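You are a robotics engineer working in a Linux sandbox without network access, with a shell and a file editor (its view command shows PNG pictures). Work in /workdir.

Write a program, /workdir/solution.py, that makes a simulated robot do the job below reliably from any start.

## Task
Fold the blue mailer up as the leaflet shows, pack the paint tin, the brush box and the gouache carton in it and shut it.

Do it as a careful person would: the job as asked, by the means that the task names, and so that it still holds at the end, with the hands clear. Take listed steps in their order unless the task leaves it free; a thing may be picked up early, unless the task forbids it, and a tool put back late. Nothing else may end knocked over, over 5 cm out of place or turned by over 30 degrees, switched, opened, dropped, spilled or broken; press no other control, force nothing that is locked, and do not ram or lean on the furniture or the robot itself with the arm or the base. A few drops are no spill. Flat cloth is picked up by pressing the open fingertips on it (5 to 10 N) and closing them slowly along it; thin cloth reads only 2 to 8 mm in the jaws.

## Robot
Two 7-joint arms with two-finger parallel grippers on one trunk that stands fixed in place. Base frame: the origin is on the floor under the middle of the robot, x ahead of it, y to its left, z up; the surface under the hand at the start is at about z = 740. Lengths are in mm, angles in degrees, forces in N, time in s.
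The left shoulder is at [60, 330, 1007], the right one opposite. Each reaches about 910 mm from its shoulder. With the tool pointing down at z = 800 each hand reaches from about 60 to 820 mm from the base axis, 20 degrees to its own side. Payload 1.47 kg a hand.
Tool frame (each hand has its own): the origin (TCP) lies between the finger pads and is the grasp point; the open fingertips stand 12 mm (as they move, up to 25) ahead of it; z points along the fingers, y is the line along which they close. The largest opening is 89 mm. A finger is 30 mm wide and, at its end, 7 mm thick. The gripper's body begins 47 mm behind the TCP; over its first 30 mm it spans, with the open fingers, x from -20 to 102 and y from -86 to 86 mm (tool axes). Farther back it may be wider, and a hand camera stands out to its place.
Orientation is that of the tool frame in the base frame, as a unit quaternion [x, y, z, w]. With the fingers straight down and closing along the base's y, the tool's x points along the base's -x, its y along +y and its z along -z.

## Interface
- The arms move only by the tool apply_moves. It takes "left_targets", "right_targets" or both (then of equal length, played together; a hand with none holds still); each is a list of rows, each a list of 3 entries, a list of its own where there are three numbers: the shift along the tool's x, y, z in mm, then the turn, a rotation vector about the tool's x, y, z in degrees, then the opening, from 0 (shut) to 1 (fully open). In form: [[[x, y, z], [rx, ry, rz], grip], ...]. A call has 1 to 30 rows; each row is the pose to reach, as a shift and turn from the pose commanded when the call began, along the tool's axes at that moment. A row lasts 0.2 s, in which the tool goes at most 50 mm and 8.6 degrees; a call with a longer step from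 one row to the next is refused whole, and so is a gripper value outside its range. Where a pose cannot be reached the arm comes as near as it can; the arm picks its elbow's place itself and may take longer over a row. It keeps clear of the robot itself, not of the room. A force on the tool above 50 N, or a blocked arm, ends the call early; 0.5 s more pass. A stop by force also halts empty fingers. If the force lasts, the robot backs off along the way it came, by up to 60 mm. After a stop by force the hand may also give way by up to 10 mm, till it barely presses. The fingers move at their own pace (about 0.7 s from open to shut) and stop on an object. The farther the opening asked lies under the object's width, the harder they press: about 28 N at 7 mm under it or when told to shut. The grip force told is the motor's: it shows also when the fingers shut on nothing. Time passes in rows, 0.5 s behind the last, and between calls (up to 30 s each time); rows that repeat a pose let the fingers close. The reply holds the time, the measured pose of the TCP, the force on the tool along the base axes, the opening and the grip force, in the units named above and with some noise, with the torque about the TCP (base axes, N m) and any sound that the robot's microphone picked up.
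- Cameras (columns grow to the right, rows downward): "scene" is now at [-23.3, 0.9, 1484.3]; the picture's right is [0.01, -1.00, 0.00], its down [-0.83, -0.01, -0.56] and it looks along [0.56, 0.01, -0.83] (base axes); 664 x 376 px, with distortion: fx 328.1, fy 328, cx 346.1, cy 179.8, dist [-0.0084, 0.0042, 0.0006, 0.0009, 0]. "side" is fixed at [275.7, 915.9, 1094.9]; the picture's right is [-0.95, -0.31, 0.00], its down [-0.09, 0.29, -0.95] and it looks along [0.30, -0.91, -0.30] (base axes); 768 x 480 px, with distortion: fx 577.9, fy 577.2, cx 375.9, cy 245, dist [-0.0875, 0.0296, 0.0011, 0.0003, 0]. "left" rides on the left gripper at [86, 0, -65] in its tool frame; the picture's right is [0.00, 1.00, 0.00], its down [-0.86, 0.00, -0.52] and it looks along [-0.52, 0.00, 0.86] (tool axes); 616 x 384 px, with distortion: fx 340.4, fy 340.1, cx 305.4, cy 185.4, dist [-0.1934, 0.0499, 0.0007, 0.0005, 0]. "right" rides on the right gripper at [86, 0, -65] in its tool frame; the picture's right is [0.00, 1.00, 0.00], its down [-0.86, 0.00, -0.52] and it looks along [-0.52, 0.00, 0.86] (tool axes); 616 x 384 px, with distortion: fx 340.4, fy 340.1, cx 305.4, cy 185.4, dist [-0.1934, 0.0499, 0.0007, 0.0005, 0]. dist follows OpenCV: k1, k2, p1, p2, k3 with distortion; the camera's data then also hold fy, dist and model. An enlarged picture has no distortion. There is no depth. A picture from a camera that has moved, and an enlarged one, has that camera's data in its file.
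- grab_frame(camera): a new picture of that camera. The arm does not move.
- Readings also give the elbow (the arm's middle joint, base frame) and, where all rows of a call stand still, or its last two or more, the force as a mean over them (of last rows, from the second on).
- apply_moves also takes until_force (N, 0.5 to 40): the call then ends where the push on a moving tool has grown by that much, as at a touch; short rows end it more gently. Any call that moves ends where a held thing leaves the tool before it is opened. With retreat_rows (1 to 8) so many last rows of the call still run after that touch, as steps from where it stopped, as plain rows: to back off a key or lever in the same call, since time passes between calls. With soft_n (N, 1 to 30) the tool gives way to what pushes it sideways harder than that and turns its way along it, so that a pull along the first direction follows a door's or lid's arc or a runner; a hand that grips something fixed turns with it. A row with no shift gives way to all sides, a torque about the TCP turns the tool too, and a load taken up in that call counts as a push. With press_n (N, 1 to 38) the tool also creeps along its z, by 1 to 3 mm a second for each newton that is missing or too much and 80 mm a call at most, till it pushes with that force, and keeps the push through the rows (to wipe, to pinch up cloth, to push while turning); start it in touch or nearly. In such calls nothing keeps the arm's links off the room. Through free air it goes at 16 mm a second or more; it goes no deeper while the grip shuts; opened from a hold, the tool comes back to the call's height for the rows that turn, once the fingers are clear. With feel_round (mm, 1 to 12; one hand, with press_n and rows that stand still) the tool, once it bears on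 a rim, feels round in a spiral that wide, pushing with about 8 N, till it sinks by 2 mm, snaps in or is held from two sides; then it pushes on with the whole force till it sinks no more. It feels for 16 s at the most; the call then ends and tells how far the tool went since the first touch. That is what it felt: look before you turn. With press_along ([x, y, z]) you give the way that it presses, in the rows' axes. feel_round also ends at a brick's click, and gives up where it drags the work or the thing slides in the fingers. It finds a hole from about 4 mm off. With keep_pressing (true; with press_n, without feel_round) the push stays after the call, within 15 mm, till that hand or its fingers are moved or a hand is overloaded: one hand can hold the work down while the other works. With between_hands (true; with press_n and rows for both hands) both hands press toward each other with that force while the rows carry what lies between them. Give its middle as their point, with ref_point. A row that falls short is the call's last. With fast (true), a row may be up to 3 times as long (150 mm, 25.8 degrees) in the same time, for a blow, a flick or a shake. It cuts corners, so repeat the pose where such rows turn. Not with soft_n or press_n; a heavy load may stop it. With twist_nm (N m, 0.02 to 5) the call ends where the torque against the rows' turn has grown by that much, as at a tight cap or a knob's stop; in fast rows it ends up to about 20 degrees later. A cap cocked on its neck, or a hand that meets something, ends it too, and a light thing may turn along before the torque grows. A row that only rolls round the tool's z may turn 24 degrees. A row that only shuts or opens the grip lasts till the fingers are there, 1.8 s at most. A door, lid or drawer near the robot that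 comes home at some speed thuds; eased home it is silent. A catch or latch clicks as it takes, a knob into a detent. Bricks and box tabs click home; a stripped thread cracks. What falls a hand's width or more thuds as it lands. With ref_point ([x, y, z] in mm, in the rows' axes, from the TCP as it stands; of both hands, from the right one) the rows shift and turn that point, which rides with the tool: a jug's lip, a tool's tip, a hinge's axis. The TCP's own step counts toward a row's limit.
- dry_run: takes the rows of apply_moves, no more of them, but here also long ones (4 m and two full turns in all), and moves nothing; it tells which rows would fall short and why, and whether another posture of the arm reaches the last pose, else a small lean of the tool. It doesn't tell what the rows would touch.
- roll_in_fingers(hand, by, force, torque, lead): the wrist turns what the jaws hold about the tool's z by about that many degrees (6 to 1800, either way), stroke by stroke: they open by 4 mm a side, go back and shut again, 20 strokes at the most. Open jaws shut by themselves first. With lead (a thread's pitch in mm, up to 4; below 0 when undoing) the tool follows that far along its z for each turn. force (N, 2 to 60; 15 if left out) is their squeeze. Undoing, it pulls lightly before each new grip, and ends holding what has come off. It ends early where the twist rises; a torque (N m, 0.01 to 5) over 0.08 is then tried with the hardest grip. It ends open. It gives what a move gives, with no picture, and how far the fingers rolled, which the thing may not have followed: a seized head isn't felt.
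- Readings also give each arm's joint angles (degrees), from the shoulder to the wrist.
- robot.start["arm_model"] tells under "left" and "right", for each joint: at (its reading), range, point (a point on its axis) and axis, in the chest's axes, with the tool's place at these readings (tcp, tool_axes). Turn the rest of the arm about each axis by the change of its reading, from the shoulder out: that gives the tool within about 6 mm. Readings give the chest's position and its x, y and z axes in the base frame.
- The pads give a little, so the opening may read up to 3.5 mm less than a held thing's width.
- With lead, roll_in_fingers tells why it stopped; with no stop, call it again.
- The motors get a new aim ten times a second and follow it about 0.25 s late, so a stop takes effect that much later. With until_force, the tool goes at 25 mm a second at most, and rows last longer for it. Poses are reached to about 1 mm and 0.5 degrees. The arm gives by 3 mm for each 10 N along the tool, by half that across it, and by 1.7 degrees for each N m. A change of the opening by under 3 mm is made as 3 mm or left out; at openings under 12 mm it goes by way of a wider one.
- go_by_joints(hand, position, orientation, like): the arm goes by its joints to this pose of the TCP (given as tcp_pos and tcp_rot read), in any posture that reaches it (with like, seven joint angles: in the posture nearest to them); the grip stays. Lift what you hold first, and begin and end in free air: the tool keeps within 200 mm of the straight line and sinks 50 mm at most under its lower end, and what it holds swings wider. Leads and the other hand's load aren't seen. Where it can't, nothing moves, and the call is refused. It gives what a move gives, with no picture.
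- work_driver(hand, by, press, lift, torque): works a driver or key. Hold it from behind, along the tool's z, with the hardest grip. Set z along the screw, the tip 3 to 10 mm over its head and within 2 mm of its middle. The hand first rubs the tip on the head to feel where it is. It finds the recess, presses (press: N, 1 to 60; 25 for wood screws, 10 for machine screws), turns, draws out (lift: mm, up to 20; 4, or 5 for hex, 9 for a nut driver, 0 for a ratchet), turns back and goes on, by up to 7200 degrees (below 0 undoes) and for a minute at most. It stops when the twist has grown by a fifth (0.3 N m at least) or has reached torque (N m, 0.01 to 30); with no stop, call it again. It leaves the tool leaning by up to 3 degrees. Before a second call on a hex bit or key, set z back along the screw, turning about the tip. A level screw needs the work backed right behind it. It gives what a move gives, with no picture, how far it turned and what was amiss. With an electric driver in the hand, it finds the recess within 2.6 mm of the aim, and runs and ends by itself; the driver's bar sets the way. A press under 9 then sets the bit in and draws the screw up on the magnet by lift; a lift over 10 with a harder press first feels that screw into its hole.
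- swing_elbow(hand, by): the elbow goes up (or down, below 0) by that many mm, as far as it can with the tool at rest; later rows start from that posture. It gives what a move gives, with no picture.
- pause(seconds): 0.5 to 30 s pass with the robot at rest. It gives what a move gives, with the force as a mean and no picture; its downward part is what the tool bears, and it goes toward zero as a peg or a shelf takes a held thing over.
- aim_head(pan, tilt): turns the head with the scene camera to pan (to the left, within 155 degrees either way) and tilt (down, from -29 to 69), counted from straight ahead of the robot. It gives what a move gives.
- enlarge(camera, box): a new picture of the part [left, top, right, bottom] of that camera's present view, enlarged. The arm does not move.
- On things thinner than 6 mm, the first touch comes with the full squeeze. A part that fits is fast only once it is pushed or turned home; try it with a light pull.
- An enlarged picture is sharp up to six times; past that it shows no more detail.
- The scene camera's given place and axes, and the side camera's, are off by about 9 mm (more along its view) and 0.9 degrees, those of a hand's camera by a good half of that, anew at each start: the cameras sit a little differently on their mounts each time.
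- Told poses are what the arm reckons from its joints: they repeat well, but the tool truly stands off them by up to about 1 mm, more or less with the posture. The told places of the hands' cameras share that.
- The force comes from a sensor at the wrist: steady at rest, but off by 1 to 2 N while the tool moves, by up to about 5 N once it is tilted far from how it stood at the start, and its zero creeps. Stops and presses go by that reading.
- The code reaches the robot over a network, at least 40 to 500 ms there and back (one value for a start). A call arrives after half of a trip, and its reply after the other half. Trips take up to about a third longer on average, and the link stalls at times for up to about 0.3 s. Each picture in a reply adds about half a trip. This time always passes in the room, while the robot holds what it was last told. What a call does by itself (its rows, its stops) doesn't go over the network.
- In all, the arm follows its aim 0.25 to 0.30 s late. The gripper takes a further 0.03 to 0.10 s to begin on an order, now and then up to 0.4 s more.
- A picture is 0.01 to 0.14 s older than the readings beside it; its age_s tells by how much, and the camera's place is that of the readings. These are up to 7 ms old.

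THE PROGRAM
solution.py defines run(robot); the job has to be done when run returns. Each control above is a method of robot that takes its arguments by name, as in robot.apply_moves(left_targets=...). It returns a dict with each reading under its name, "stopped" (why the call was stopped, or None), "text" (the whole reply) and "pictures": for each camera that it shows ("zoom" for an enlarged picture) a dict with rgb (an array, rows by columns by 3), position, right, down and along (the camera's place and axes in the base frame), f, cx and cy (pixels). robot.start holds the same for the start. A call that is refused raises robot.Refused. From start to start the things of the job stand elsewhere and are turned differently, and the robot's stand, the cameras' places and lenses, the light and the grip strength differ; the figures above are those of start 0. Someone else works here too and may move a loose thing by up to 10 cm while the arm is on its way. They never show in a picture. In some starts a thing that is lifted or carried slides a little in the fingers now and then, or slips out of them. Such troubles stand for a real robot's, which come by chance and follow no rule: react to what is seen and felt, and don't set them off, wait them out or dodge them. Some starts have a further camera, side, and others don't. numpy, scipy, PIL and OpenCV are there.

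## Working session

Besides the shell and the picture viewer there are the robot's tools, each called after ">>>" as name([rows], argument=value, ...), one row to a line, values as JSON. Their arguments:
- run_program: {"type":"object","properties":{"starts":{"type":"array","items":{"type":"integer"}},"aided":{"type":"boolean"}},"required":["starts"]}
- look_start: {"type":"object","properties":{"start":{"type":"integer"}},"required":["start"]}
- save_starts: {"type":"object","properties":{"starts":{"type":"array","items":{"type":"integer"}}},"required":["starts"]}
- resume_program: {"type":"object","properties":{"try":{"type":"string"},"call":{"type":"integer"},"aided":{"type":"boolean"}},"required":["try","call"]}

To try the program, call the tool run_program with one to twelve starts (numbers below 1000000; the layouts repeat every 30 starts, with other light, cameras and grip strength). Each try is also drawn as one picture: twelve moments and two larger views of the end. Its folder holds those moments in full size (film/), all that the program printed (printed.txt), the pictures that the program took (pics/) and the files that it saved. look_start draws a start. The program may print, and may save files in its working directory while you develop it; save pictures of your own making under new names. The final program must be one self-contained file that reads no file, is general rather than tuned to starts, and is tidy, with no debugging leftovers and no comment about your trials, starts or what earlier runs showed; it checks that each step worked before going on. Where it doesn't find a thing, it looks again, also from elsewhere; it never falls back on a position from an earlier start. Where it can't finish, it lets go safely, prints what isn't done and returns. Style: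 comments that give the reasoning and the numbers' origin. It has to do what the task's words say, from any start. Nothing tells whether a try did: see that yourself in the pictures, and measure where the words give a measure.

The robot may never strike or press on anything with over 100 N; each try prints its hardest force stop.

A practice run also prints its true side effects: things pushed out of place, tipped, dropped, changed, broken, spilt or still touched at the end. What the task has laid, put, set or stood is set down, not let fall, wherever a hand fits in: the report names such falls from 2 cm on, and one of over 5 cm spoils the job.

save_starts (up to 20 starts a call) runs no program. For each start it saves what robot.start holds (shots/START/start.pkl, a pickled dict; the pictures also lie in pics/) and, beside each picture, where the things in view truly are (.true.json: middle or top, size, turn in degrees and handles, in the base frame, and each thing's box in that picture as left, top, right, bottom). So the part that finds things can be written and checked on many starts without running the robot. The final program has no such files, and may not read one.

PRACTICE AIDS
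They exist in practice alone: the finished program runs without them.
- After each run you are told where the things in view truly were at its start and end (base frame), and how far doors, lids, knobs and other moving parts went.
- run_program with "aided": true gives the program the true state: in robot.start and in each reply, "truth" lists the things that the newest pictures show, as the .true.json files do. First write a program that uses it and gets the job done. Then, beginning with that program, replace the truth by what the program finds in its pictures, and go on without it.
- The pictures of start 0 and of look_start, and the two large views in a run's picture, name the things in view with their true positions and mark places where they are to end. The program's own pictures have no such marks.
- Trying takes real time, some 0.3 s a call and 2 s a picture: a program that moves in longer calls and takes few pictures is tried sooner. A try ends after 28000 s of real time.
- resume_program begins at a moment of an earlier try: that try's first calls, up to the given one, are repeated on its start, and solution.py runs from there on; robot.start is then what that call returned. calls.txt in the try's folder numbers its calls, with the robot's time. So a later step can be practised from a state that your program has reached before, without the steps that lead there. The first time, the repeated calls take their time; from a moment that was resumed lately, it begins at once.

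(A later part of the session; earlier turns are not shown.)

```bash
cd /workdir; cat src/3_sight.py src/4_job.py
```

```text
# ------------------------------------------------------------------------------------- sight

def tint(rgb, colour):
    """How much of a colour there is: as an amount that mixes linearly at edges, and as a share.

    rgb is relative to the table's colour, which takes out the light and the camera's cast.  The
    share does not depend on shade; it is about 1 on the thing and about 0 elsewhere.
    """
    r, g, b = cv2.split(rgb)
    level = (r + g + b) / 3 + 0.03
    if colour == "white":
        # Paper is a sixth brighter than the table and lacks its green.
        amount = np.minimum(np.minimum(r, g), b)
        return amount, amount + np.clip(4 * ((r + b) / 2 - g) / level, 0, 0.25)
    amount, none, full = {"blue": (b - r, 0.1, 0.55), "red": (r - g, 0.25, 0.8),
                          "green": (g - (r + b) / 2, 0.04, 0.22)}[colour]
    return amount, np.clip((amount / level - none) / (full - none), 0, 1)


def sample(image, pixels, outside=0):
    pixels = pixels.astype(np.float32)
    return cv2.remap(image, pixels[..., 0], pixels[..., 1], cv2.INTER_LINEAR,
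                     borderMode=cv2.BORDER_CONSTANT, borderValue=outside)


def table_grid(x, y, cell, z=TABLE):
    """A level grid of points over these ranges; rows run along x."""
    xs, ys = np.meshgrid(np.arange(*x, cell), np.arange(*y, cell), indexing="ij")
    return np.dstack([xs, ys, np.full(xs.shape, z)])


class View:
    """A picture with its camera, and with what the robot itself hides in it marked."""

    def __init__(self, camera, picture, mount, robot_balls):
        self.camera = camera
        self.raw = picture["rgb"].astype(np.float32)
        self.told = (np.array(picture["position"], float),
                     np.column_stack([picture["right"], picture["down"], picture["along"]]))
        self.focal = vec(picture["f"], picture.get("fy", picture["f"]))
        self.centre = vec(picture["cx"], picture["cy"])
        self.lens = np.array(picture.get("dist", np.zeros(5)), float)
        self.remount(mount)
        self.open = self.unhidden(robot_balls)
        self.balance(vec(1, 1, 1))

    def unhidden(self, balls):
        """1 where the line of sight passes all these balls by 3 mm, tried at every fourth pixel."""
        rows, columns = self.raw.shape[:2]
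        pixels = np.dstack(np.meshgrid(np.arange(1.5, columns, 4), np.arange(1.5, rows, 4)))
        flat = cv2.undistortPoints(((pixels - self.centre) / self.focal).reshape(-1, 1, 2), np.eye(3), self.lens)
        rays = at_height(flat[:, 0], 1) @ self.axes.T
        rays /= np.linalg.norm(rays, axis=1)[:, None]
        offsets = balls[:, :3] - self.position
        tangent = (offsets ** 2).sum(axis=1) - (balls[:, 3] + 3) ** 2
        apart = tangent > 25 ** 2                     # leaves out the camera's own bracket
        hidden = (rays @ offsets[apart].T > np.sqrt(tangent[apart])).any(axis=1)
        shown = cv2.resize(1 - hidden.reshape(pixels.shape[:2]).astype(np.float32), (columns, rows))
        shown[:3] = shown[-3:] = shown[:, :3] = shown[:, -3:] = 0
        return shown

    def remount(self, mount):
        """Correct the told camera by a shift and a turn along its own axes."""
        position, axes = self.told
        self.position = position + axes @ mount[:3]
        self.axes = axes @ Rotation.from_rotvec(np.radians(mount[3:])).as_matrix()

    def balance(self, table_colour):
        self.rgb = cv2.GaussianBlur(self.raw, (0, 0), 0.7) / table_colour.astype(np.float32)
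        self.tints = {}

    def table_colour(self):
        """The commonest hue on the table top is the table's own."""
        pixels = self.project(table_grid((400, 850), (-450, 550), 6))
        smooth = cv2.GaussianBlur(self.raw, (0, 0), 1.5)
        colours = sample(smooth, pixels)[sample(self.open, pixels) > 0.99] + 1
        r, g, b = np.log(colours).T
        hue = np.column_stack([(b - r) / 3, g - (r + b) / 2])
        # Whatever the cast, the blue card and the goods are far more colourful than the table.
        pale = (np.abs(hue[:, 0] + 0.05) < 0.13) & (np.abs(hue[:, 1] - 0.05) < 0.08)
        middle = np.median(hue[pale], axis=0)
        for reach in (0.06, 0.04, 0.03):
            near = np.linalg.norm(hue - middle, axis=1) < reach
            middle = hue[near].mean(axis=0)
        return np.median(colours[near], axis=0)

    def tint(self, colour):
        if colour not in self.tints:
            self.tints[colour] = tint(self.rgb, colour)
        return self.tints[colour]

    def depth(self, points):
        return np.maximum((points - self.position) @ self.axes[:, 2], 20)

    def project(self, points):
        xy = ((points - self.position) @ self.axes[:, :2]) / self.depth(points)[..., None]
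        xy = np.clip(xy, -2.5, 2.5)
        x, y = xy[..., 0], xy[..., 1]
        k1, k2, p1, p2, k3 = self.lens
        r2 = x * x + y * y
        radial = 1 + r2 * (k1 + r2 * (k2 + r2 * k3))
        bent = np.stack([x * radial + 2 * p1 * x * y + p2 * (r2 + 2 * x * x),
                         y * radial + 2 * p2 * x * y + p1 * (r2 + 2 * y * y)], axis=-1)
        return self.centre + self.focal * bent

    def shown(self, faces):
        """The indices of the faces turned to the camera."""
        found = []
        for i, face in enumerate(faces):
            n = len(face) // 3
            if np.cross(face[n] - face[0], face[2 * n] - face[0]) @ (self.position - face[0]) > 0:
                found.append(i)
        return found

    def silhouette(self, faces):
        mask = np.zeros(self.open.shape, np.uint8)
        for i in self.shown(faces):
            cv2.fillPoly(mask, [np.round(self.project(faces[i]) * 8).astype(np.int32)], 1, shift=3)
        return mask

    def hide(self, faces):
        """Mark what lies behind these faces as unseen."""
        self.open = self.open * (1 - cv2.dilate(self.silhouette(faces), np.ones((7, 7))))
        return self

    def rim(self, faces):
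        """The pieces of the faces' outlines that bound the silhouette and are in plain view.

        Returns the indices of each piece's two ends among all points, and its outward normal.
        """
        firsts = np.cumsum([0] + [len(face) for face in faces])
        pairs = [np.column_stack([index, np.roll(index, -1)]) for index in
                 (np.arange(firsts[i], firsts[i + 1]) for i in self.shown(faces))]
        pairs = np.vstack(pairs + [np.zeros((0, 2), int)])
        ends = self.project(np.vstack(faces))[pairs]
        middle, along = ends.mean(axis=1), ends[:, 1] - ends[:, 0]
        length = np.linalg.norm(along, axis=1)
        normal = along[:, ::-1] * (-1, 1) / np.maximum(length, 1e-6)[:, None]
        if not len(pairs):
            return pairs, normal
        mask = self.silhouette(faces).astype(np.float32)
        probe = middle[:, None] + normal[:, None] * vec(-3, 2, 4, 7)[:, None]
        inside = sample(mask, probe)
        keep = ((length > 1.5) & (inside[:, 0] > 0.5) & (inside[:, 1:].max(axis=1) < 0.5)
                & (sample(self.open, probe).min(axis=1) > 0.99))
        return pairs[keep], normal[keep]

    def edges(self, colour, pixels, normals, reach):
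        """How far along each normal the colour ends, in pixels; NaN where it does not."""
        amount, share = self.tint(colour)
        offsets = np.arange(-reach - 3, reach + 3.1, 0.5)
        line = pixels[:, None] + normals[:, None] * offsets[:, None]
        aside = 1.5 * normals[:, None, ::-1] * (-1, 1)
        amount, share = (sum(sample(image, line + k * aside) for k in (-1, 0, 1)) / 3
                         for image in (amount, share))
        fall = amount[:, 4:-8] - amount[:, 8:-4]
        sound = ((share[:, :-12] - share[:, 12:] > (0.1 if colour == "white" else 0.4))
                 & (sample(self.open, line)[:, 6:-6] > 0.99))
        offsets = offsets[6:-6]
        best = np.argmax(fall * sound * np.exp(-(offsets / reach) ** 2 / 2), axis=1)
        rows = np.arange(len(best))[:, None]
        near = np.clip(best[:, None] + np.arange(-3, 4), 0, len(offsets) - 1)
        weight = np.maximum(fall[rows, near] - fall[rows, best[:, None]] / 2, 0) + 1e-9
        found = (weight * offsets[near]).sum(axis=1) / weight.sum(axis=1)
        return np.where(sound[rows[:, 0], best] & (fall[rows[:, 0], best] > 0.02), found, np.nan)


Fit = namedtuple("Fit", "body support doubt")

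MOUNT_SPREAD = vec(8, 8, 8, 0.8, 0.8, 0.8)      # how far a camera may sit off its told place


def fit(body, views, spread, mounts=None, reaches=(12, 8, 5, 3, 2.5, 2.5)):
    """Move a body's outline onto the edges of its colour, by robust least squares.

    spread gives the values that may change, each with how far it is likely to be off.  With
    mounts, those cameras' corrections are fitted too, in place.  reaches are the mm within which
    edges are sought, round by round.  The result tells the share of the outline that lies on an
    edge, and how uncertain each value is.
    """
    names, cameras = list(spread), list(mounts or ())
    scale = np.concatenate([[spread[name] for name in names]] + [MOUNT_SPREAD for _ in cameras])
    expected = np.concatenate([[body[name] for name in names]] + [np.zeros(6) for _ in cameras])
    values = np.concatenate([expected[:len(names)]] + [mounts[camera] for camera in cameras])

    def pixels(values):
        faces = body.but(dict(zip(names, values))).faces()
        points = np.vstack(faces)
        for view in views:
            if view.camera in cameras:
                view.remount(values[len(names) + 6 * cameras.index(view.camera):][:6])
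        return faces, points, [view.project(points) for view in views]

    for reach in reaches:
        nudged = [pixels(values + 0.01 * row)[2] for row in np.eye(len(values))]
        faces, points, now = pixels(values)
        slopes, misses = [np.zeros((0, len(values)))], [np.zeros(0)]
        for k, view in enumerate(views):
            pairs, normals = view.rim(faces)
            if len(pairs):
                middle = now[k][pairs].mean(axis=1)
                size = view.depth(points[pairs[:, 0]]) / view.focal[0]          # mm per pixel
                found = view.edges(body.colour, middle, normals, max(3, round(reach / np.median(size))))
                moves = [((other[k][pairs].mean(axis=1) - middle) * normals).sum(axis=1) for other in nudged]
                misses.append(found * size)
                slopes.append(np.array(moves).T * size[:, None] / 0.01)
        slopes, misses = np.vstack(slopes), np.concatenate(misses)
        seen = ~np.isnan(misses)
        A, b, step = slopes[seen], misses[seen], np.zeros(len(values))
        for _ in range(4):
            # Neighbouring pieces share their errors, so each counts as good to 2 mm only.
            weight = (1 + ((b - A @ step) / (reach / 3)) ** 2) ** -2 / 2 ** 2
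            normal = A.T @ (A * weight[:, None]) + np.diag(scale ** -2.0)
            step = np.linalg.solve(normal, A.T @ (weight * b) + (expected - values) / scale ** 2)
        values = values + step
    pixels(values)
    for i, camera in enumerate(cameras):
        mounts[camera] = values[len(names) + 6 * i:][:6]
    support = (np.abs(b - A @ step) < 1.8).sum() / max(len(misses), 20)
    doubt = dict(zip(names, np.sqrt(np.diag(np.linalg.inv(normal)))))
    return Fit(body.but(dict(zip(names, values))), support, doubt)


def search(body, view, x, y, turns, allowed=None):
    """The place within these ranges, at one of these yaws, where the body's colour matches best.

    Picture and silhouette are both laid flat on the table, where a shift of the body is nearly a
    shift of its silhouette.  Returns the body there, and its contrast with the band round it.
    """
    small = isinstance(body, Good)
    cell, half = (2, 100) if small else (4, 480)
    z = body["z"] + body.height / 2 if small else TABLE
    pixels = view.project(table_grid((x[0] - half, x[1] + half), (y[0] - half, y[1] + half), cell, z))
    known = sample(view.open, pixels)
    share = sample(view.tint(body.colour)[1], pixels) * known
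    stencil = view.project(table_grid((body["x"] - half, body["x"] + half),
                                      (body["y"] - half, body["y"] + half), cell, z))
    best = (-1, body)
    for yaw in turns:
        inner = sample(view.silhouette(body.but(dict(yaw=yaw)).faces()).astype(np.float32), stencil)
        band = cv2.dilate(inner, np.ones((9, 9))) - inner
        means = []
        for mask in (inner, band):
            count = cv2.matchTemplate(known, mask, cv2.TM_CCORR)
            means.append(cv2.matchTemplate(share, mask, cv2.TM_CCORR) / np.maximum(count, 1))
            means.append(count / max(mask.sum(), 1))
        # What is mostly hidden must not win on the strength of a small part.
        score = (means[0] - means[2]) * np.minimum(1, 1.5 * np.minimum(means[1], means[3]))
        centres = table_grid((x[0], x[1] + 2 * cell), (y[0], y[1] + 2 * cell), cell)
        if allowed:
            score = score * allowed(centres[:score.shape[0], :score.shape[1]])
        i, j = np.unravel_index(np.argmax(score), score.shape)
        if score[i, j] > best[0]:
            best = (score[i, j], body.but(dict(x=centres[i, j, 0], y=centres[i, j, 1], yaw=float(yaw))))
    return best[1], best[0]


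def scan(body, view, spread, states):
    """Find what covers most of the colour: first among these states (sets of values), and then
    by trying each of the spread's values over a wide range."""
    worth = ((2 * view.tint(body.colour)[1] - 1) * view.open
             * (view.depth(body.place.origin) / view.focal[0]) ** 2)                    # mm2

    def cover(changes):
        return worth[view.silhouette(body.but(changes).faces()) > 0].sum()

    body = start = body.but(max(states, key=cover, default={}))
    for name in list(spread) * 2:
        steps = np.linspace(-3, 3, 19)
        scores = [cover({name: start[name] + spread[name] * step}) - 40 * step ** 2 for step in steps]
        body = body.but({name: start[name] + spread[name] * steps[np.argmax(scores)]})
    return body


class Room:
    """The table top from the head camera: where it ends, and what else stands on it."""

    CELL, X, Y = 5, (100, 1300), (-800, 1000)

    def __init__(self, views, box):
        self.grid = table_grid(self.X, self.Y, self.CELL)
        shown, bare, card = np.zeros((3, *self.grid.shape[:2]), bool)
        for view in views:               # the arms hide other parts in each
            pixels = view.project(self.grid)
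            r, g, b = cv2.split(np.log(sample(cv2.GaussianBlur(view.rgb, (0, 0), 1.2), pixels) + 0.01))
            seen = sample(view.open, pixels) > 0.99
            shown |= seen
            # Shadows shift the table's hue between blue and red, but leave its green.
            bare |= seen & (np.abs(b - r) < 0.25) & (np.abs(g - (r + b) / 2 - 0.01) < 0.037)
            card |= sample(view.silhouette(box.faces()).astype(np.float32), pixels) > 0
        bare = cv2.morphologyEx(bare.astype(np.uint8), cv2.MORPH_OPEN, np.ones((5, 5)))
        card = cv2.dilate(card.astype(np.uint8), np.ones((5, 5)))
        _, labels, sizes, _ = cv2.connectedComponentsWithStats(bare | card)
        top = bare * (labels == 1 + np.argmax(sizes[1:, cv2.CC_STAT_AREA]))
        table = cv2.fillConvexPoly(np.zeros_like(top), cv2.convexHull(cv2.findNonZero(top)), 1)
        self.inside = self.CELL * (cv2.distanceTransform(table, cv2.DIST_L2, 5)
                                   - cv2.distanceTransform(1 - table, cv2.DIST_L2, 5))
        taken = shown & (self.inside > 20) & (bare == 0) & (card == 0)
        self.taken = cv2.morphologyEx(taken.astype(np.uint8), cv2.MORPH_OPEN, np.ones((7, 7)))
        self.free = self.CELL * (cv2.distanceTransform(1 - self.taken, cv2.DIST_L2, 5)
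                                 - cv2.distanceTransform(self.taken, cv2.DIST_L2, 5))
        # One picture tells no heights: what hides the table's far edge is taken to be tall.
        count, labels = cv2.connectedComponents(self.taken)
        far = (self.inside < 30) & (self.grid[..., 0] > 800)
        tall = np.isin(labels, [label for label in range(1, count) if (far & (labels == label)).sum() > 40])
        self.low = (self.inside > 0) & (cv2.dilate(tall.astype(np.uint8), np.ones((9, 9))) == 0)
        points = self.grid[::8, ::8]
        self.balls = np.vstack([at_height(points[cells[::8, ::8] > 0] + UP * w, 30)
                                for cells, top in ((self.taken, 60), (tall, 420)) for w in range(0, top + 1, 60)])

    def lookup(self, image, points):
        cells = np.round((points[..., :2] - (self.X[0], self.Y[0])) / self.CELL).astype(int)
        cells = np.clip(cells, 0, np.array(image.shape) - 1)
        return image[cells[..., 0], cells[..., 1]]


def viewpoint(target, azimuth, lean, distance):
    """The hand that shows its camera a target, from that side and leaning away by so much.

    The camera sits at (86, 0, -65) in the tool and looks 31 degrees inward.  The fingers fill the
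    foot of its picture, so the target is put 12 degrees above the middle.
    """
    out = vec(cos(azimuth), sin(azimuth), 0)
    camera = target + distance * (out * sin(19 + lean) + UP * cos(19 + lean))
    return BASE.pose(BASE.local(camera), -out * sin(lean) - UP * cos(lean), out, None, (86, 0, -65))


class Eyes:
    """Takes pictures, with each camera's mounting error and colour cast taken out."""

    def __init__(self, rig):
        self.rig = rig
        self.mounts = {camera: np.zeros(6) for camera in ("scene", "left", "right")}
        self.colours = {}
        self.head = None                  # the head camera's whole view, to aim enlargements by

    def view(self, camera, picture):
        view = View(camera, picture, self.mounts[camera],
                    np.vstack([self.rig.balls(side) for side in HAND]))
        if camera not in self.colours:
            self.colours[camera] = view.table_colour()
        view.balance(self.colours[camera])
        return view

    def grab(self, camera):
        view = self.view(camera, self.rig.call("grab_frame", camera=camera)["pictures"][camera])
        if camera == "scene":
            self.head = view
        return view

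    def close_up(self, points, margin=45):
        """The head camera's view of these points, enlarged."""
        self.head.remount(self.mounts["scene"])
        pixels = self.head.project(points)
        size = vec(*self.head.raw.shape[1::-1])
        low, high = pixels.min(axis=0), pixels.max(axis=0)
        margin *= self.head.focal[0] / self.head.depth(points).mean()
        half = size * np.clip(((high - low + 2 * margin) / size).max(), 0.2, 0.99) / 2
        middle = np.clip((low + high) / 2, half, size - half)
        box = [int(c) for c in (*(middle - half), *(middle + half))]
        return self.view("scene", self.rig.call("enlarge", camera="scene", box=box)["pictures"]["zoom"])


# --------------------------------------------------------------------- keeping track of the work

PLACE_SPREAD = dict(x=15, y=15, yaw=6)

# Where the mailer is to lie for a piece of work: the place that suits the arms best, the side of
# the hand that holds it, the points (u, v) that the work comes low over, and a function that
# gives the other hand's ways at a place.
Station = namedtuple("Station", "wish holder low ways")


class Hold(namedtuple("Hold", "side place facing", defaults=[LEFT])):
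    """A hand on the front wall, near its own end of it; facing is its camera's side."""

    def pose(self, angle=90, r=46, gap=None, lift=0):
        """With the wall folded by that angle, and the fingertips r from its crease."""
        out = vec(0, -cos(angle), sin(angle))
        return self.place.pose(vec(68 * self.side, -HALF_V, MID + lift) + r * out, -out,
                               vec(self.facing, 0, 0), gap)

    def approach(self, angle):
        near = self.pose(angle, 95, 60)
        return [shifted(near, 40 * UP), near, self.pose(angle, 43, 60)]


class Job:
    """What is known of the mailer and the room, and which hand holds the mailer."""

    def __init__(self, robot):
        self.rig = Rig(robot)
        self.eyes = Eyes(self.rig)
        self.box = self.room = self.held = None
        self.front_at_rest = 0
        self.places = {}                 # the place chosen for each station

    def expect(self, folds):
        self.box = self.box.but(folds)

    def look(self, folds=None, states=()):
        """Fit the mailer to a new picture.  Any crease may have crept by a few degrees; the folds
        given, each with its spread, are in doubt and are sought widely, about the likeliest of
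        these states."""
        folds, box = folds or {}, self.box
        spread = {**PLACE_SPREAD, **{name: 4 for name in box.CUT if name != "base"}, **folds}
        for again in (False, True):
            if again:                    # it has been moved: search all round
                wide = self.eyes.grab("scene")
                for reach, turn in ((200, 60), (40, 10)):
                    box, _ = search(box, wide, box["x"] + vec(-reach, reach), box["y"] + vec(-reach, reach),
                                    box["yaw"] + np.linspace(-turn, turn, 13))
            view = self.eyes.close_up(np.vstack([box.but(state).outline() for state in ({}, *states)]))
            found = fit(scan(box, view, folds, states), [view], spread)
            if found.support > 0.7:
                self.box = found.body
                return self.box
        raise Trouble("the mailer does not look as it should")

    def confirm(self, place):
        """A last look before a contact, since someone may have moved the mailer meanwhile."""
        shift, turn = self.look().place.apart(place)
        if shift > 5 or turn > 2.5:
            raise Trouble(f"the mailer is {shift:.0f} mm and {turn:.0f} degrees off its place")

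    def room_at(self, place, shape):
        """How far points (u, v, w) of the mailer keep from other things and from the robot's
        stand, and its base from the table's edge."""
        points = place.world(shape)
        base = place.world([(u, v, 0) for u in (-HALF_U, HALF_U) for v in (-HALF_V, HALF_V)])
        return min(self.room.lookup(self.room.free, points).min(), points[:, 0].min() - 175,
                   self.room.lookup(self.room.inside, base).min() + 15)

    def shape(self):
        return self.box.place.local(self.box.outline())

    def choose_place(self, station):
        """The place nearest to the wished one with room round it and in the arms' joints."""
        wish, holder, low, ways = station
        shape, arms = np.vstack([self.shape(), at_height(low, 0)]), self.rig.arms
        places = [Place(wish.x + dx, wish.y + dy, wish.yaw + turn) for dx in range(-120, 121, 15)
                  for dy in range(-90, 121, 30) for turn in (-14, -7, 0, 7, 14)]
        costs = [place.apart(wish) @ vec(1, 5) + 15 * max(0, 25 - self.room_at(place, shape)) for place in places]
        best = (np.inf, wish)
        for i in np.argsort(costs)[:25]:
            if costs[i] < best[0]:
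                hold = Hold(holder, places[i])
                holding = arms[holder].plan(hold.approach(68) + [hold.pose()])
                if holding.postures is None:
                    continue
                balls = arms[holder].balls(holding.postures[-1], 0)
                scores = [holding.score] + [arms[-holder].plan(way, balls).score for way in ways(places[i])]
                best = min(best, (costs[i] + 15 * max(0, 8 - min(scores)), places[i]), key=lambda pair: pair[0])
        return best[1]

    def path(self, goal):
        """Places on the way to a goal, bent aside so that the mailer brushes nothing."""
        here, shape = self.box.place, self.shape()
        start = vec(here.x, here.y, here.yaw)
        change = vec(goal.x - here.x, goal.y - here.y, wrap(goal.yaw - here.yaw))

        def places(bend):
            return [Place(*(start + change * t + 4 * t * (1 - t) * vec(*bend)))
                    for t in np.linspace(0, 1, 13)]

        def cost(bend):
            tight = [max(0, 20 - self.room_at(place, shape)) for place in places(bend)]
            return np.linalg.norm(bend) + 10 * sum(tight)

        return places(min(itertools.product((0, -30, -60, -90), (0, -40, 40, 80), (0, -15, 15)), key=cost))

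    def carrying(self, hold):
        """The way of a hand that slides the mailer to its place, with the front a little raised."""
        angle = min(self.front_at_rest + 20, 90)
        return [hold._replace(place=place).pose(angle, 49) for place in self.path(hold.place)] + [hold.pose()]

    def taking(self, hold):
        """The way of a hand to the front wall, and on with it."""
        here = hold._replace(place=self.box.place)
        return here.approach(min(self.front_at_rest + 13, 90)) + self.carrying(hold)

    def hold(self, station):
        """Have the mailer at a station, held by its upright front wall."""
        if station.wish not in self.places:
            self.places[station.wish] = self.choose_place(station)
        rig, hold = self.rig, Hold(station.holder, self.places[station.wish])
        if self.held and self.held.side != hold.side:
            # The mailer changes hands where the new one is to hold it, if the old one gets there.
            side, bring = self.held.side, self.held._replace(place=hold.place)
            postures = rig.arms[side].follow(rig.read(side, "joint angles"), self.carrying(bring))
            if postures is not None and rig.arms[side].rate(postures) > 0:
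                self.carry(bring)
            self.leave_wall()
        if self.held:
            if self.held != hold:
                self.carry(hold)
            return
        self.front_at_rest = self.look({"front": 12})["front"]
        if rig.plan(hold.side, self.taking(hold)).score < 0:       # then the other hand brings it
            self.take_wall(max((Hold(-hold.side, hold.place, facing) for facing in HAND),
                               key=lambda other: rig.plan(other.side, self.taking(other)).score))
            self.leave_wall()
            self.look({"front": 12})
        self.take_wall(hold)

    def take_wall(self, hold):
        rig, side, place = self.rig, hold.side, self.box.place
        way = self.taking(hold)
        rig.park(-side)
        rig.fly(side, *way)
        rig.go(side, way[1])
        self.confirm(place)
        rig.go(side, way[2], STAY, step=20)
        rig.grip(side, "the front wall", CARD)
        self.carry(hold)

    def carry(self, hold):
        self.rig.park(-hold.side)
        way = self.carrying(hold)
        self.held = None
        self.rig.go(hold.side, *way, step=25, turn=6)
        self.held = hold
        self.box = self.box.at(hold.place).but({"front": 90})
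        self.confirm(hold.place)

    def leave_wall(self):
        """Ease the wall back to where it rests, so that it does not flick the mailer, and let go."""
        hold, self.held = self.held, None
        above, near, on = hold.approach(min(self.front_at_rest + 13, 90))
        self.rig.go(hold.side, on._replace(gap=None), turn=6)
        self.rig.release(hold.side, 60)
        self.rig.go(hold.side, near, above)
        self.expect({"front": self.front_at_rest})
        self.rig.park(hold.side)

    def let_go(self):
        """After trouble: open the hands, draw them back along their fingers, and park them."""
        rig = self.rig

        def withdraw(side):
            if self.held and self.held.side == side:
                self.leave_wall()
            elif rig.spot(side)[2] < TABLE + 220 and not rig.parked(side):
                pinching = side in rig.holds
                rig.release(side, min(rig.opening(side) + 25, FULL) if pinching else rig.opening(side))
                back = shifted(rig.told[side], -70 * rig.told[side].R[:, 2])
                rig.go(side, back, shifted(back, 40 * UP), step=20)

        holder = self.held.side if self.held else LEFT
        for action, side in itertools.product((withdraw, rig.park), (-holder, holder)):
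            try:
                action(side)
            except Trouble as trouble:
                print(f"While letting go: {trouble}")
        self.held = None
```

```bash
cd /workdir; cat src/5_fold.py
```

```text
# ------------------------------------------------------------------------------ folding the tray

def survey(job):
    """Find the flat mailer and use it, a large target of known size, to true up the cameras."""
    rig, eyes = job.rig, job.eyes
    rig.call("aim_head", pan=3, tilt=54)
    for side in (RIGHT, LEFT):
        rig.park(side)
    eyes.mounts = {camera: np.zeros(6) for camera in eyes.mounts}
    wide = [eyes.grab("scene")]
    box, contrast = search(Mailer(500, 150, -90), wide[0], (250, 750), (-200, 550), range(-180, 180, 10))
    if contrast < 0.4:
        raise Trouble("the mailer is not to be seen")
    job.box = fit(box, wide, PLACE_SPREAD, reaches=(20, 12, 8, 5)).body
    job.room = Room(wide, job.box)
    rig.things = lambda: [job.box.balls(), job.room.balls]
    views = [eyes.close_up(job.box.outline())]
    # A camera's offset shows when its hand turns, and its skew when the hand shifts or leans.
    middle = job.box.place.world((0, 40, 0))
    for side, looks in ((LEFT, ((95, 15, 400, 60), (10, 0, 350, 0), (-85, -5, 370, -60))),
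                        (RIGHT, ((-75, 25, 430, -40), (-15, 0, 350, -130)))):
        for azimuth, lean, distance, aside in looks:
            pose = viewpoint(middle + (0, aside, 0), azimuth, lean, distance)
            if rig.plan(side, [pose]).score > 0:
                rig.fly(side, pose)
                rig.pause(0.5)
                views.append(eyes.grab(HAND[side]))
        wide.append(eyes.grab("scene"))          # shows what the parked hand was hiding
        rig.park(side)
    found = fit(job.box, views, dict(x=30, y=30, yaw=5), eyes.mounts, reaches=(25, 20, 12, 8, 5, 3, 2.5, 2.5))
    if found.support < 0.85 or max(found.doubt["x"], found.doubt["y"]) > 2:
        raise Trouble("the cameras disagree about the mailer")
    for view in wide:
        view.remount(eyes.mounts["scene"])
    job.box = found.body
    job.room = Room(wide, job.box)


def fold_front(job):
    """One hand bears on the base.  The other pushes its shut fingertips against the front wall's
    edge, lifts that by friction, and sweeps the wall over."""
    rig = job.rig
    if job.look({"front": 20})["front"] > 42:
        return
    place = job.box.place

    def bearing(u, toward, lean, facing, w):
        # It leans out of the other hand's way, and bears on the long edge of the lower fingertip.
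        out = vec(sin(toward), cos(toward), 0)
        return place.pose((u, 35, w), -out * sin(lean) + DOWN * cos(lean), facing * np.cross(UP, out), 0,
                          (0, PAD * facing, TIP))

    def pushing(u, facing, v, w, lean=0):
        return place.pose((u, v, w), vec(0, sin(lean), -cos(lean)), vec(facing, 0, 0), 0,
                          (0, -PAD * facing, TIP))

    def sweep(u, facing, table, radius=57):
        # The arc stays under the wall's edge; at its end the hand leans, to clear the wall's top.
        return [pushing(u, facing, -HALF_V - np.interp(a, (20, 50), (radius, 57)) * cos(a) - MID * sin(a),
                        table + np.interp(a, (40, 70), (61, 58)) * sin(a), np.interp(a, (50, 90), (0, 25)))
                for a in range(0, 106, 5)]

    def folding(u, facing):
        push = partial(pushing, u, facing)
        return ([push(-142, 85), push(-142, 25), push(-138, 0)] + sweep(u, facing, 0)[7::7]
                + [push(-110, 62, 25), push(-135, 62, 20), push(-140, 105, 15)])

    best = (-15,)
    for side, u, facing in itertools.product(HAND, (45, -45), (1, -1)):
        fold = rig.arms[side].plan(folding(u, facing))
        if fold.score > best[0]:
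            swept = np.vstack([rig.arms[side].balls(q, 0) for q in fold.postures[2:-1]])
            for stance in ((-90 * side, 8, -side), (-90 * side, 25, -side), (-45 * side, 25, -side),
                           (0, 15, 1), (0, 15, -1)):
                bear = rig.arms[-side].plan([bearing(u, *stance, w) for w in (70, 3)], swept)
                if min(bear.score, fold.score) - stance[1] / 15 > best[0]:
                    best = (min(bear.score, fold.score) - stance[1] / 15, side, u, facing, stance, swept)
    if len(best) == 1:
        raise Trouble("the mailer lies out of reach")
    _, folder, u, facing, stance, swept = best
    holder = -folder
    bear, push = partial(bearing, u, *stance), partial(pushing, u, facing)

    rig.move({side: [jaws(0)] for side in HAND})
    way = folding(u, facing)
    rig.fly(folder, *way)
    rig.go(folder, way[1])
    rig.fly(holder, bear(70), bear(3), other=swept)
    rig.go(holder, bear(25))
    job.confirm(place)
    rig.move({holder: [bear(10), STAY, STAY], folder: [push(-138, 7)]})
    unloaded = {side: rig.read(side, "force") for side in HAND}
    rig.touch(holder, bear(-12))
    rig.touch(folder, push(-138, -15))
    table = place.local(rig.spot(folder))[2]
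    # Friction is 0.45, and the edge takes 3.5 N to lift: so it is pushed with 14 N.  The holder
    # pulls against half of that, and the table takes the rest.
    holding = {holder: unloaded[holder] + place.R @ (0, 7, 28)}
    rig.exert(holding)
    rig.go(folder, push(-136, table - 1), push(-125, table - 1), STAY, STAY, step=2.5)
    rig.exert({**holding, folder: unloaded[folder] + place.R @ (0, -14, 2)})
    told = rig.told[folder]
    arc = sweep(u, facing, table, -HALF_V - place.local(told.p)[1] - PAD)
    rig.go(folder, *arc[1:9], step=2.5)
    rig.go(folder, *arc[9:], *wait(3), step=6)
    rig.go(folder, *way[-3:-1], step=20)
    rig.go(holder, bear(30), bear(70))
    job.expect({"front": 55})
    rig.park(holder)
    rig.go(folder, way[-1])
    rig.park(folder)
    if job.look({"front": 20})["front"] < 42:
        raise Trouble(f"the front wall stands at {job.box['front']:.0f} degrees only")


def lid_axes(slope):
    """Along the lid away from its crease, and out of its inner face."""
    return vec(0, cos(slope), sin(slope)), vec(0, -sin(slope), cos(slope))


def on_lid(s, slope, back=90):
    """The point of the lid's middle line that is s from its crease."""
    return vec(0, HALF_V + WALL * cos(back), MID + WALL * sin(back)) + s * lid_axes(slope)[0]


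def on_wing(place, side, at, slope, fold, r, slant, facing, gap=None):
    """Fingers astride a wing, their tips r out from its crease abreast of a point of the lid.

    The hand slants toward the lid's far edge, and its camera faces that edge or (-1) the near one.
    """
    along, inward = lid_axes(slope)
    out = vec(side * cos(fold), 0, 0) + inward * sin(fold)
    return place.pose(at + (side * WING_U, 0, 0) + r * out, -out * cos(slant) - along * sin(slant),
                      facing * along, gap)


def drawn_back(pose, by):
    return shifted(pose, -by * pose.R[:, 2])


def steering(place, back, slope=None, fold=None, gap=None):
    """The left hand on the lid's wing.  The lid soon stands up, and stays above the back wall."""
    slope = np.interp(back, (0, 40, 110, 158), (0, 85, 90, 105)) if slope is None else slope
    fold = np.interp(back, (15, 45), (40, 0)) if fold is None else fold
    return on_wing(place, LEFT, on_lid(80, slope, back), slope, fold, 19, 15, -1, gap)


BACK_STATION = Station(Place(450, 245, -66), RIGHT, [(-240, 170), (-240, 260)], lambda place: [
    [shifted(steering(place, 0), place.R @ (-90, 0, 80))] + [steering(place, back) for back in (0, 40, 110, 158)]])


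def fold_back(job):
    """The back wall has no free edge, so it is steered by the lid's left wing.

    To stay upright it has to be folded to 158 degrees.
    """
    rig = job.rig
    job.hold(BACK_STATION)
    hold, box = job.held, job.look({"back": 30, "lid": 20, "left wing": 15})
    if box["back"] > 78:
        return
    place = box.place
    pinch = partial(steering, place)

    def scoop(gap, by=(0, 0, 0)):
        # The lower finger's pad stays where the wing is to come to lie, 40 degrees up.
        return shifted(pinch(0, gap=gap), place.R @ (by + max(gap / 2 - MID, 0) * vec(sin(40), 0, cos(40))))

    rising = [pinch(back) for back in np.linspace(min(box["back"] + 5, 110), 110, 22)]
    over = [pinch(back) for back in np.linspace(116, 158, 8)]
    if box["back"] < 20:
        # The holder lifts the whole sheet, and lays its wing down on the lower finger.
        rig.fly(LEFT, scoop(40, (-90, 0, 80)), scoop(40), *rising[::3], over[-1])
        rig.move({RIGHT: [hold.pose(job.front_at_rest + 3, lift=60)], LEFT: [scoop(40, (-90, 0, -2))]})
        rig.go(LEFT, scoop(40, (-25, 0, -2)), step=15)
        rig.move({RIGHT: [hold.pose(95, 45)], LEFT: [scoop(40)]}, step=10)
        rig.go(LEFT, scoop(27), scoop(18), STAY, scoop(0)._replace(gap=None))
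    else:
        start = pinch(box["back"], box.slope, box["left wing"], 45)
        rig.fly(LEFT, drawn_back(start, 90), start, *rising[::3], over[-1])
        rig.move({RIGHT: [hold.pose(95, 45)], LEFT: [drawn_back(start, 60), start, STAY]}, step=20)
    rig.grip(LEFT, "the lid's wing", CARD)
    job.expect({"back": 60, "lid": 0})
    rig.go(LEFT, *rising, STAY, turn=6)
    rig.go(RIGHT, hold.pose(57, 45))                # out of the way of the lid
    rig.go(LEFT, *over, STAY, STAY, turn=6)
    # The arm gives under the crease's force: make up for it, but stay under 28 N.
    crease = over[-1].R.T @ (place.world(on_lid(0, 0, 158) + (-WING_U, 0, 0)) - over[-1].p)
    for _ in range(2):
        rig.pause(4)
        short = place.local(rig.spot(LEFT, crease))[2] - on_lid(0, 0, 158)[2]
        more = min(short, 0.8 * (28 - rig.read(LEFT, "force")[2]))
        if more > 1:
            rig.go(LEFT, shifted(rig.told[LEFT], more * DOWN), STAY, step=4)
    rig.pause(4)
    # On the way back the wing is bent the other way, which takes out the set that it got.
    rig.go(LEFT, pinch(135, 100, 0), pinch(120, 95, 0), pinch(105, 85, 0), pinch(90, 76, -25), *wait(1.2),
           pinch(90, 78, 0), STAY)
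    rig.go(RIGHT, hold.pose())
    rig.release(LEFT, 50)
    rig.go(LEFT, drawn_back(rig.told[LEFT], 110))
    job.expect({"back": 86, "lid": -15, "left back ear": -28, "right back ear": -28})
    if job.look({"back": 6, "lid": 8, "left wing": 8})["back"] < 78:
        raise Trouble(f"the back wall stands at {job.box['back']:.0f} degrees only")


def leaning(place, side, u, v, w, lean, gap=0):
    """A hand that leans outward, with its jaws across a side wall and its camera to the front.

    The point, with u counted toward that side, is the tip of the inner finger's back.
    """
    return place.pose((side * u, v, w), vec(-side * sin(lean), 0, -cos(lean)), vec(0, -1, 0), gap,
                      (0, side * (gap / 2 + PAD), tip_ahead(gap)))


def ear_way(place, side, wall):
    """In behind an ear, round its upright crease to 125 degrees, and out again."""
    end, behind = (1, -54) if wall == "back" else (-1, -26)      # folding the back wall bent its ears back
    return [leaning(place, side, EAR_U + out, end * (HALF_V + MID - inward), w, 46) for out, inward, w in (
        (100, behind, 90), (100, behind, 50), (70, behind, 17), (36, behind, 17),
        (40, -10, 17), (35, 17, 17), (19, 33, 17), (1, 40, 17), (-15, 44, 17), (-32, 44, 17),
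        (20, 40, 17), (100, 40, 60))]


def side_way(place, side):
    """Under a side flap, up with it, and over with its inner wall: three lists of poses."""
    def finger(u, w, lean=50, gap=0):
        return leaning(place, side, u, -15, w, lean, gap)

    under = [finger(275, 90), finger(275, 60), finger(270, 12), finger(232, 12)]
    up = [finger(HALF_U + 128 * cos(a) + MID * sin(a), MID + 128 * sin(a)) for a in range(10, 91, 10)]
    # On the way over, the hand rights itself and opens, so that it comes down astride the wall.
    over = [finger(100 - 48 * sin(a), 75 + 48 * cos(a), 50 * (1 - a / 90), min(a, 75)) for a in range(0, 91, 15)]
    return under, up, over + [finger(55, 55, 0, 75), finger(55, 32, 0, 75)]


def side_station(side, wish):
    return Station(wish, -side, [(358 * side, -60), (358 * side, 30), (260 * side, 140)], lambda place: [
        sum(side_way(place, side), [])[::3], *(ear_way(place, side, wall)[::3] for wall in ("back", "front"))])


SIDE_STATIONS = {LEFT: side_station(LEFT, Place(430, 230, -112)), RIGHT: side_station(RIGHT, Place(475, 300, -112))}


def fold_ears(job, side):
    """Folded to 135 degrees, an ear stays at about 80."""
    rig = job.rig
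    job.hold(SIDE_STATIONS[side])
    ears = {wall: f"{HAND[side]} {wall} ear" for wall in ("back", "front")}
    rig.go(side, jaws(0))
    for wall, ear in ears.items():
        way = ear_way(job.box.place, side, wall)
        rig.fly(side, *way)
        rig.go(side, *way[1:4], STAY)
        rig.go(side, *way[4:-2], step=10)
        rig.pause(6)
        rig.go(side, *way[-2:])
        job.expect({ear: 80})
    rig.park(side)
    box = job.look({ear: 35 for ear in ears.values()})
    if min(box[ear] for ear in ears.values()) < 55:
        raise Trouble("an ear still stands out")


def roll_side(job, side):
    """Raise the outer wall and roll the inner one down over the ears; the hand ends astride both."""
    rig = job.rig
    level, place = job.held.pose(), job.box.place
    under, up, over = side_way(place, side)
    rig.go(side, jaws(0))
    rig.fly(side, *under, *up[::4], *over[::2])
    # The holder rolls the tray by 5 degrees about its far side, to let the finger under the flap.
    roll, pivot = turned(place.R[:, 1], -5 * side), place.world((-side * HALF_U, 0, 0))
    rig.move({side: under[1:3], -side: [Pose(pivot + roll @ (level.p - pivot), roll @ level.R, None)]})
    rig.go(side, under[3], step=20)
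    rig.go(-side, level)
    rig.go(side, *up, STAY, step=15)
    rig.go(side, *over[:-2], STAY, step=12)
    rig.go(side, over[-2], STAY, over[-1], STAY, step=8)


def recapture_side(job, side):
    """Come astride a wall that has sprung open again, along its outer face, and right it."""
    place, angle = job.box.place, job.box[f"{HAND[side]} outer wall"]

    def astride(a, r):
        along, outward = vec(side * cos(a), 0, sin(a)), vec(side * sin(a), 0, -cos(a))
        return place.pose((side * HALF_U, -15, MID) + r * along - 18 * outward, -along, vec(0, -1, 0), 60,
                          (0, 0, tip_ahead(60)))

    way = [astride(angle, 150), astride(angle, 85)] + [astride(a, 38) for a in np.linspace(angle, 88, 6)]
    job.rig.go(side, jaws(60))
    job.rig.fly(side, *way)
    job.rig.go(side, *way, leaning(place, side, 77, -15, 29, 0, 30), STAY, step=10)


def lock_side(job, side):
    """Fold a side wall double and push its tabs home in the base's slots."""
    rig = job.rig
    job.hold(SIDE_STATIONS[side])
    panels = [f"{HAND[side]} {name}" for name in ("outer wall", "wall top", "inner wall")]
    flat, raised, curled, locked = (dict(zip(panels, folds))
                                    for folds in ((0, 0, 0), (50, 0, 0), (51, 48, 65), (90, 81, 99)))
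    box = job.look({name: 8 for name in panels}, states=(flat, raised, curled, locked))
    (recapture_side if box[panels[2]] > 35 else roll_side)(job, side)
    astride, clicks = rig.told[side]._replace(gap=None), rig.clicks
    rig.go(side, jaws(30), STAY, jaws(18), STAY)
    for squeezes in ((8,), (4, 8), (4, 7)):
        # The double wall is 9.5 mm thick.  Squeezed, it has its tabs over the slots, and fingers
        # that slide down it then drag the inner wall home.
        for gap in squeezes:
            rig.go(side, jaws(gap), *wait(0.6))
        for _ in range(12):
            if box.place.local(rig.spot(side))[2] < 11 or rig.read(side, "force")[2] > 30:
                break
            rig.go(side, shifted(rig.told[side], 4 * DOWN), STAY, step=2)
        rig.go(side, rig.measured(side)._replace(gap=None), STAY, step=5)        # takes the load off
        if rig.clicks >= clicks + 2:
            break
        rig.go(side, jaws(14), STAY, astride, step=8)
    rig.release(side, 27)
    rig.go(side, *(shifted(astride, box.place.R @ by) for by in ((0, 0, 60), (50 * side, -40, 110))))
    rig.park(side)
    job.expect({f"{HAND[side]} front ear": 90, f"{HAND[side]} back ear": 90, "back": 88})
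    box = job.look({name: 5 for name in panels}, states=(curled, locked))
    if rig.clicks < clicks + 2 or box[panels[0]] < 80:
        raise Trouble("the tabs did not click home")
    job.front_at_rest = 90
```

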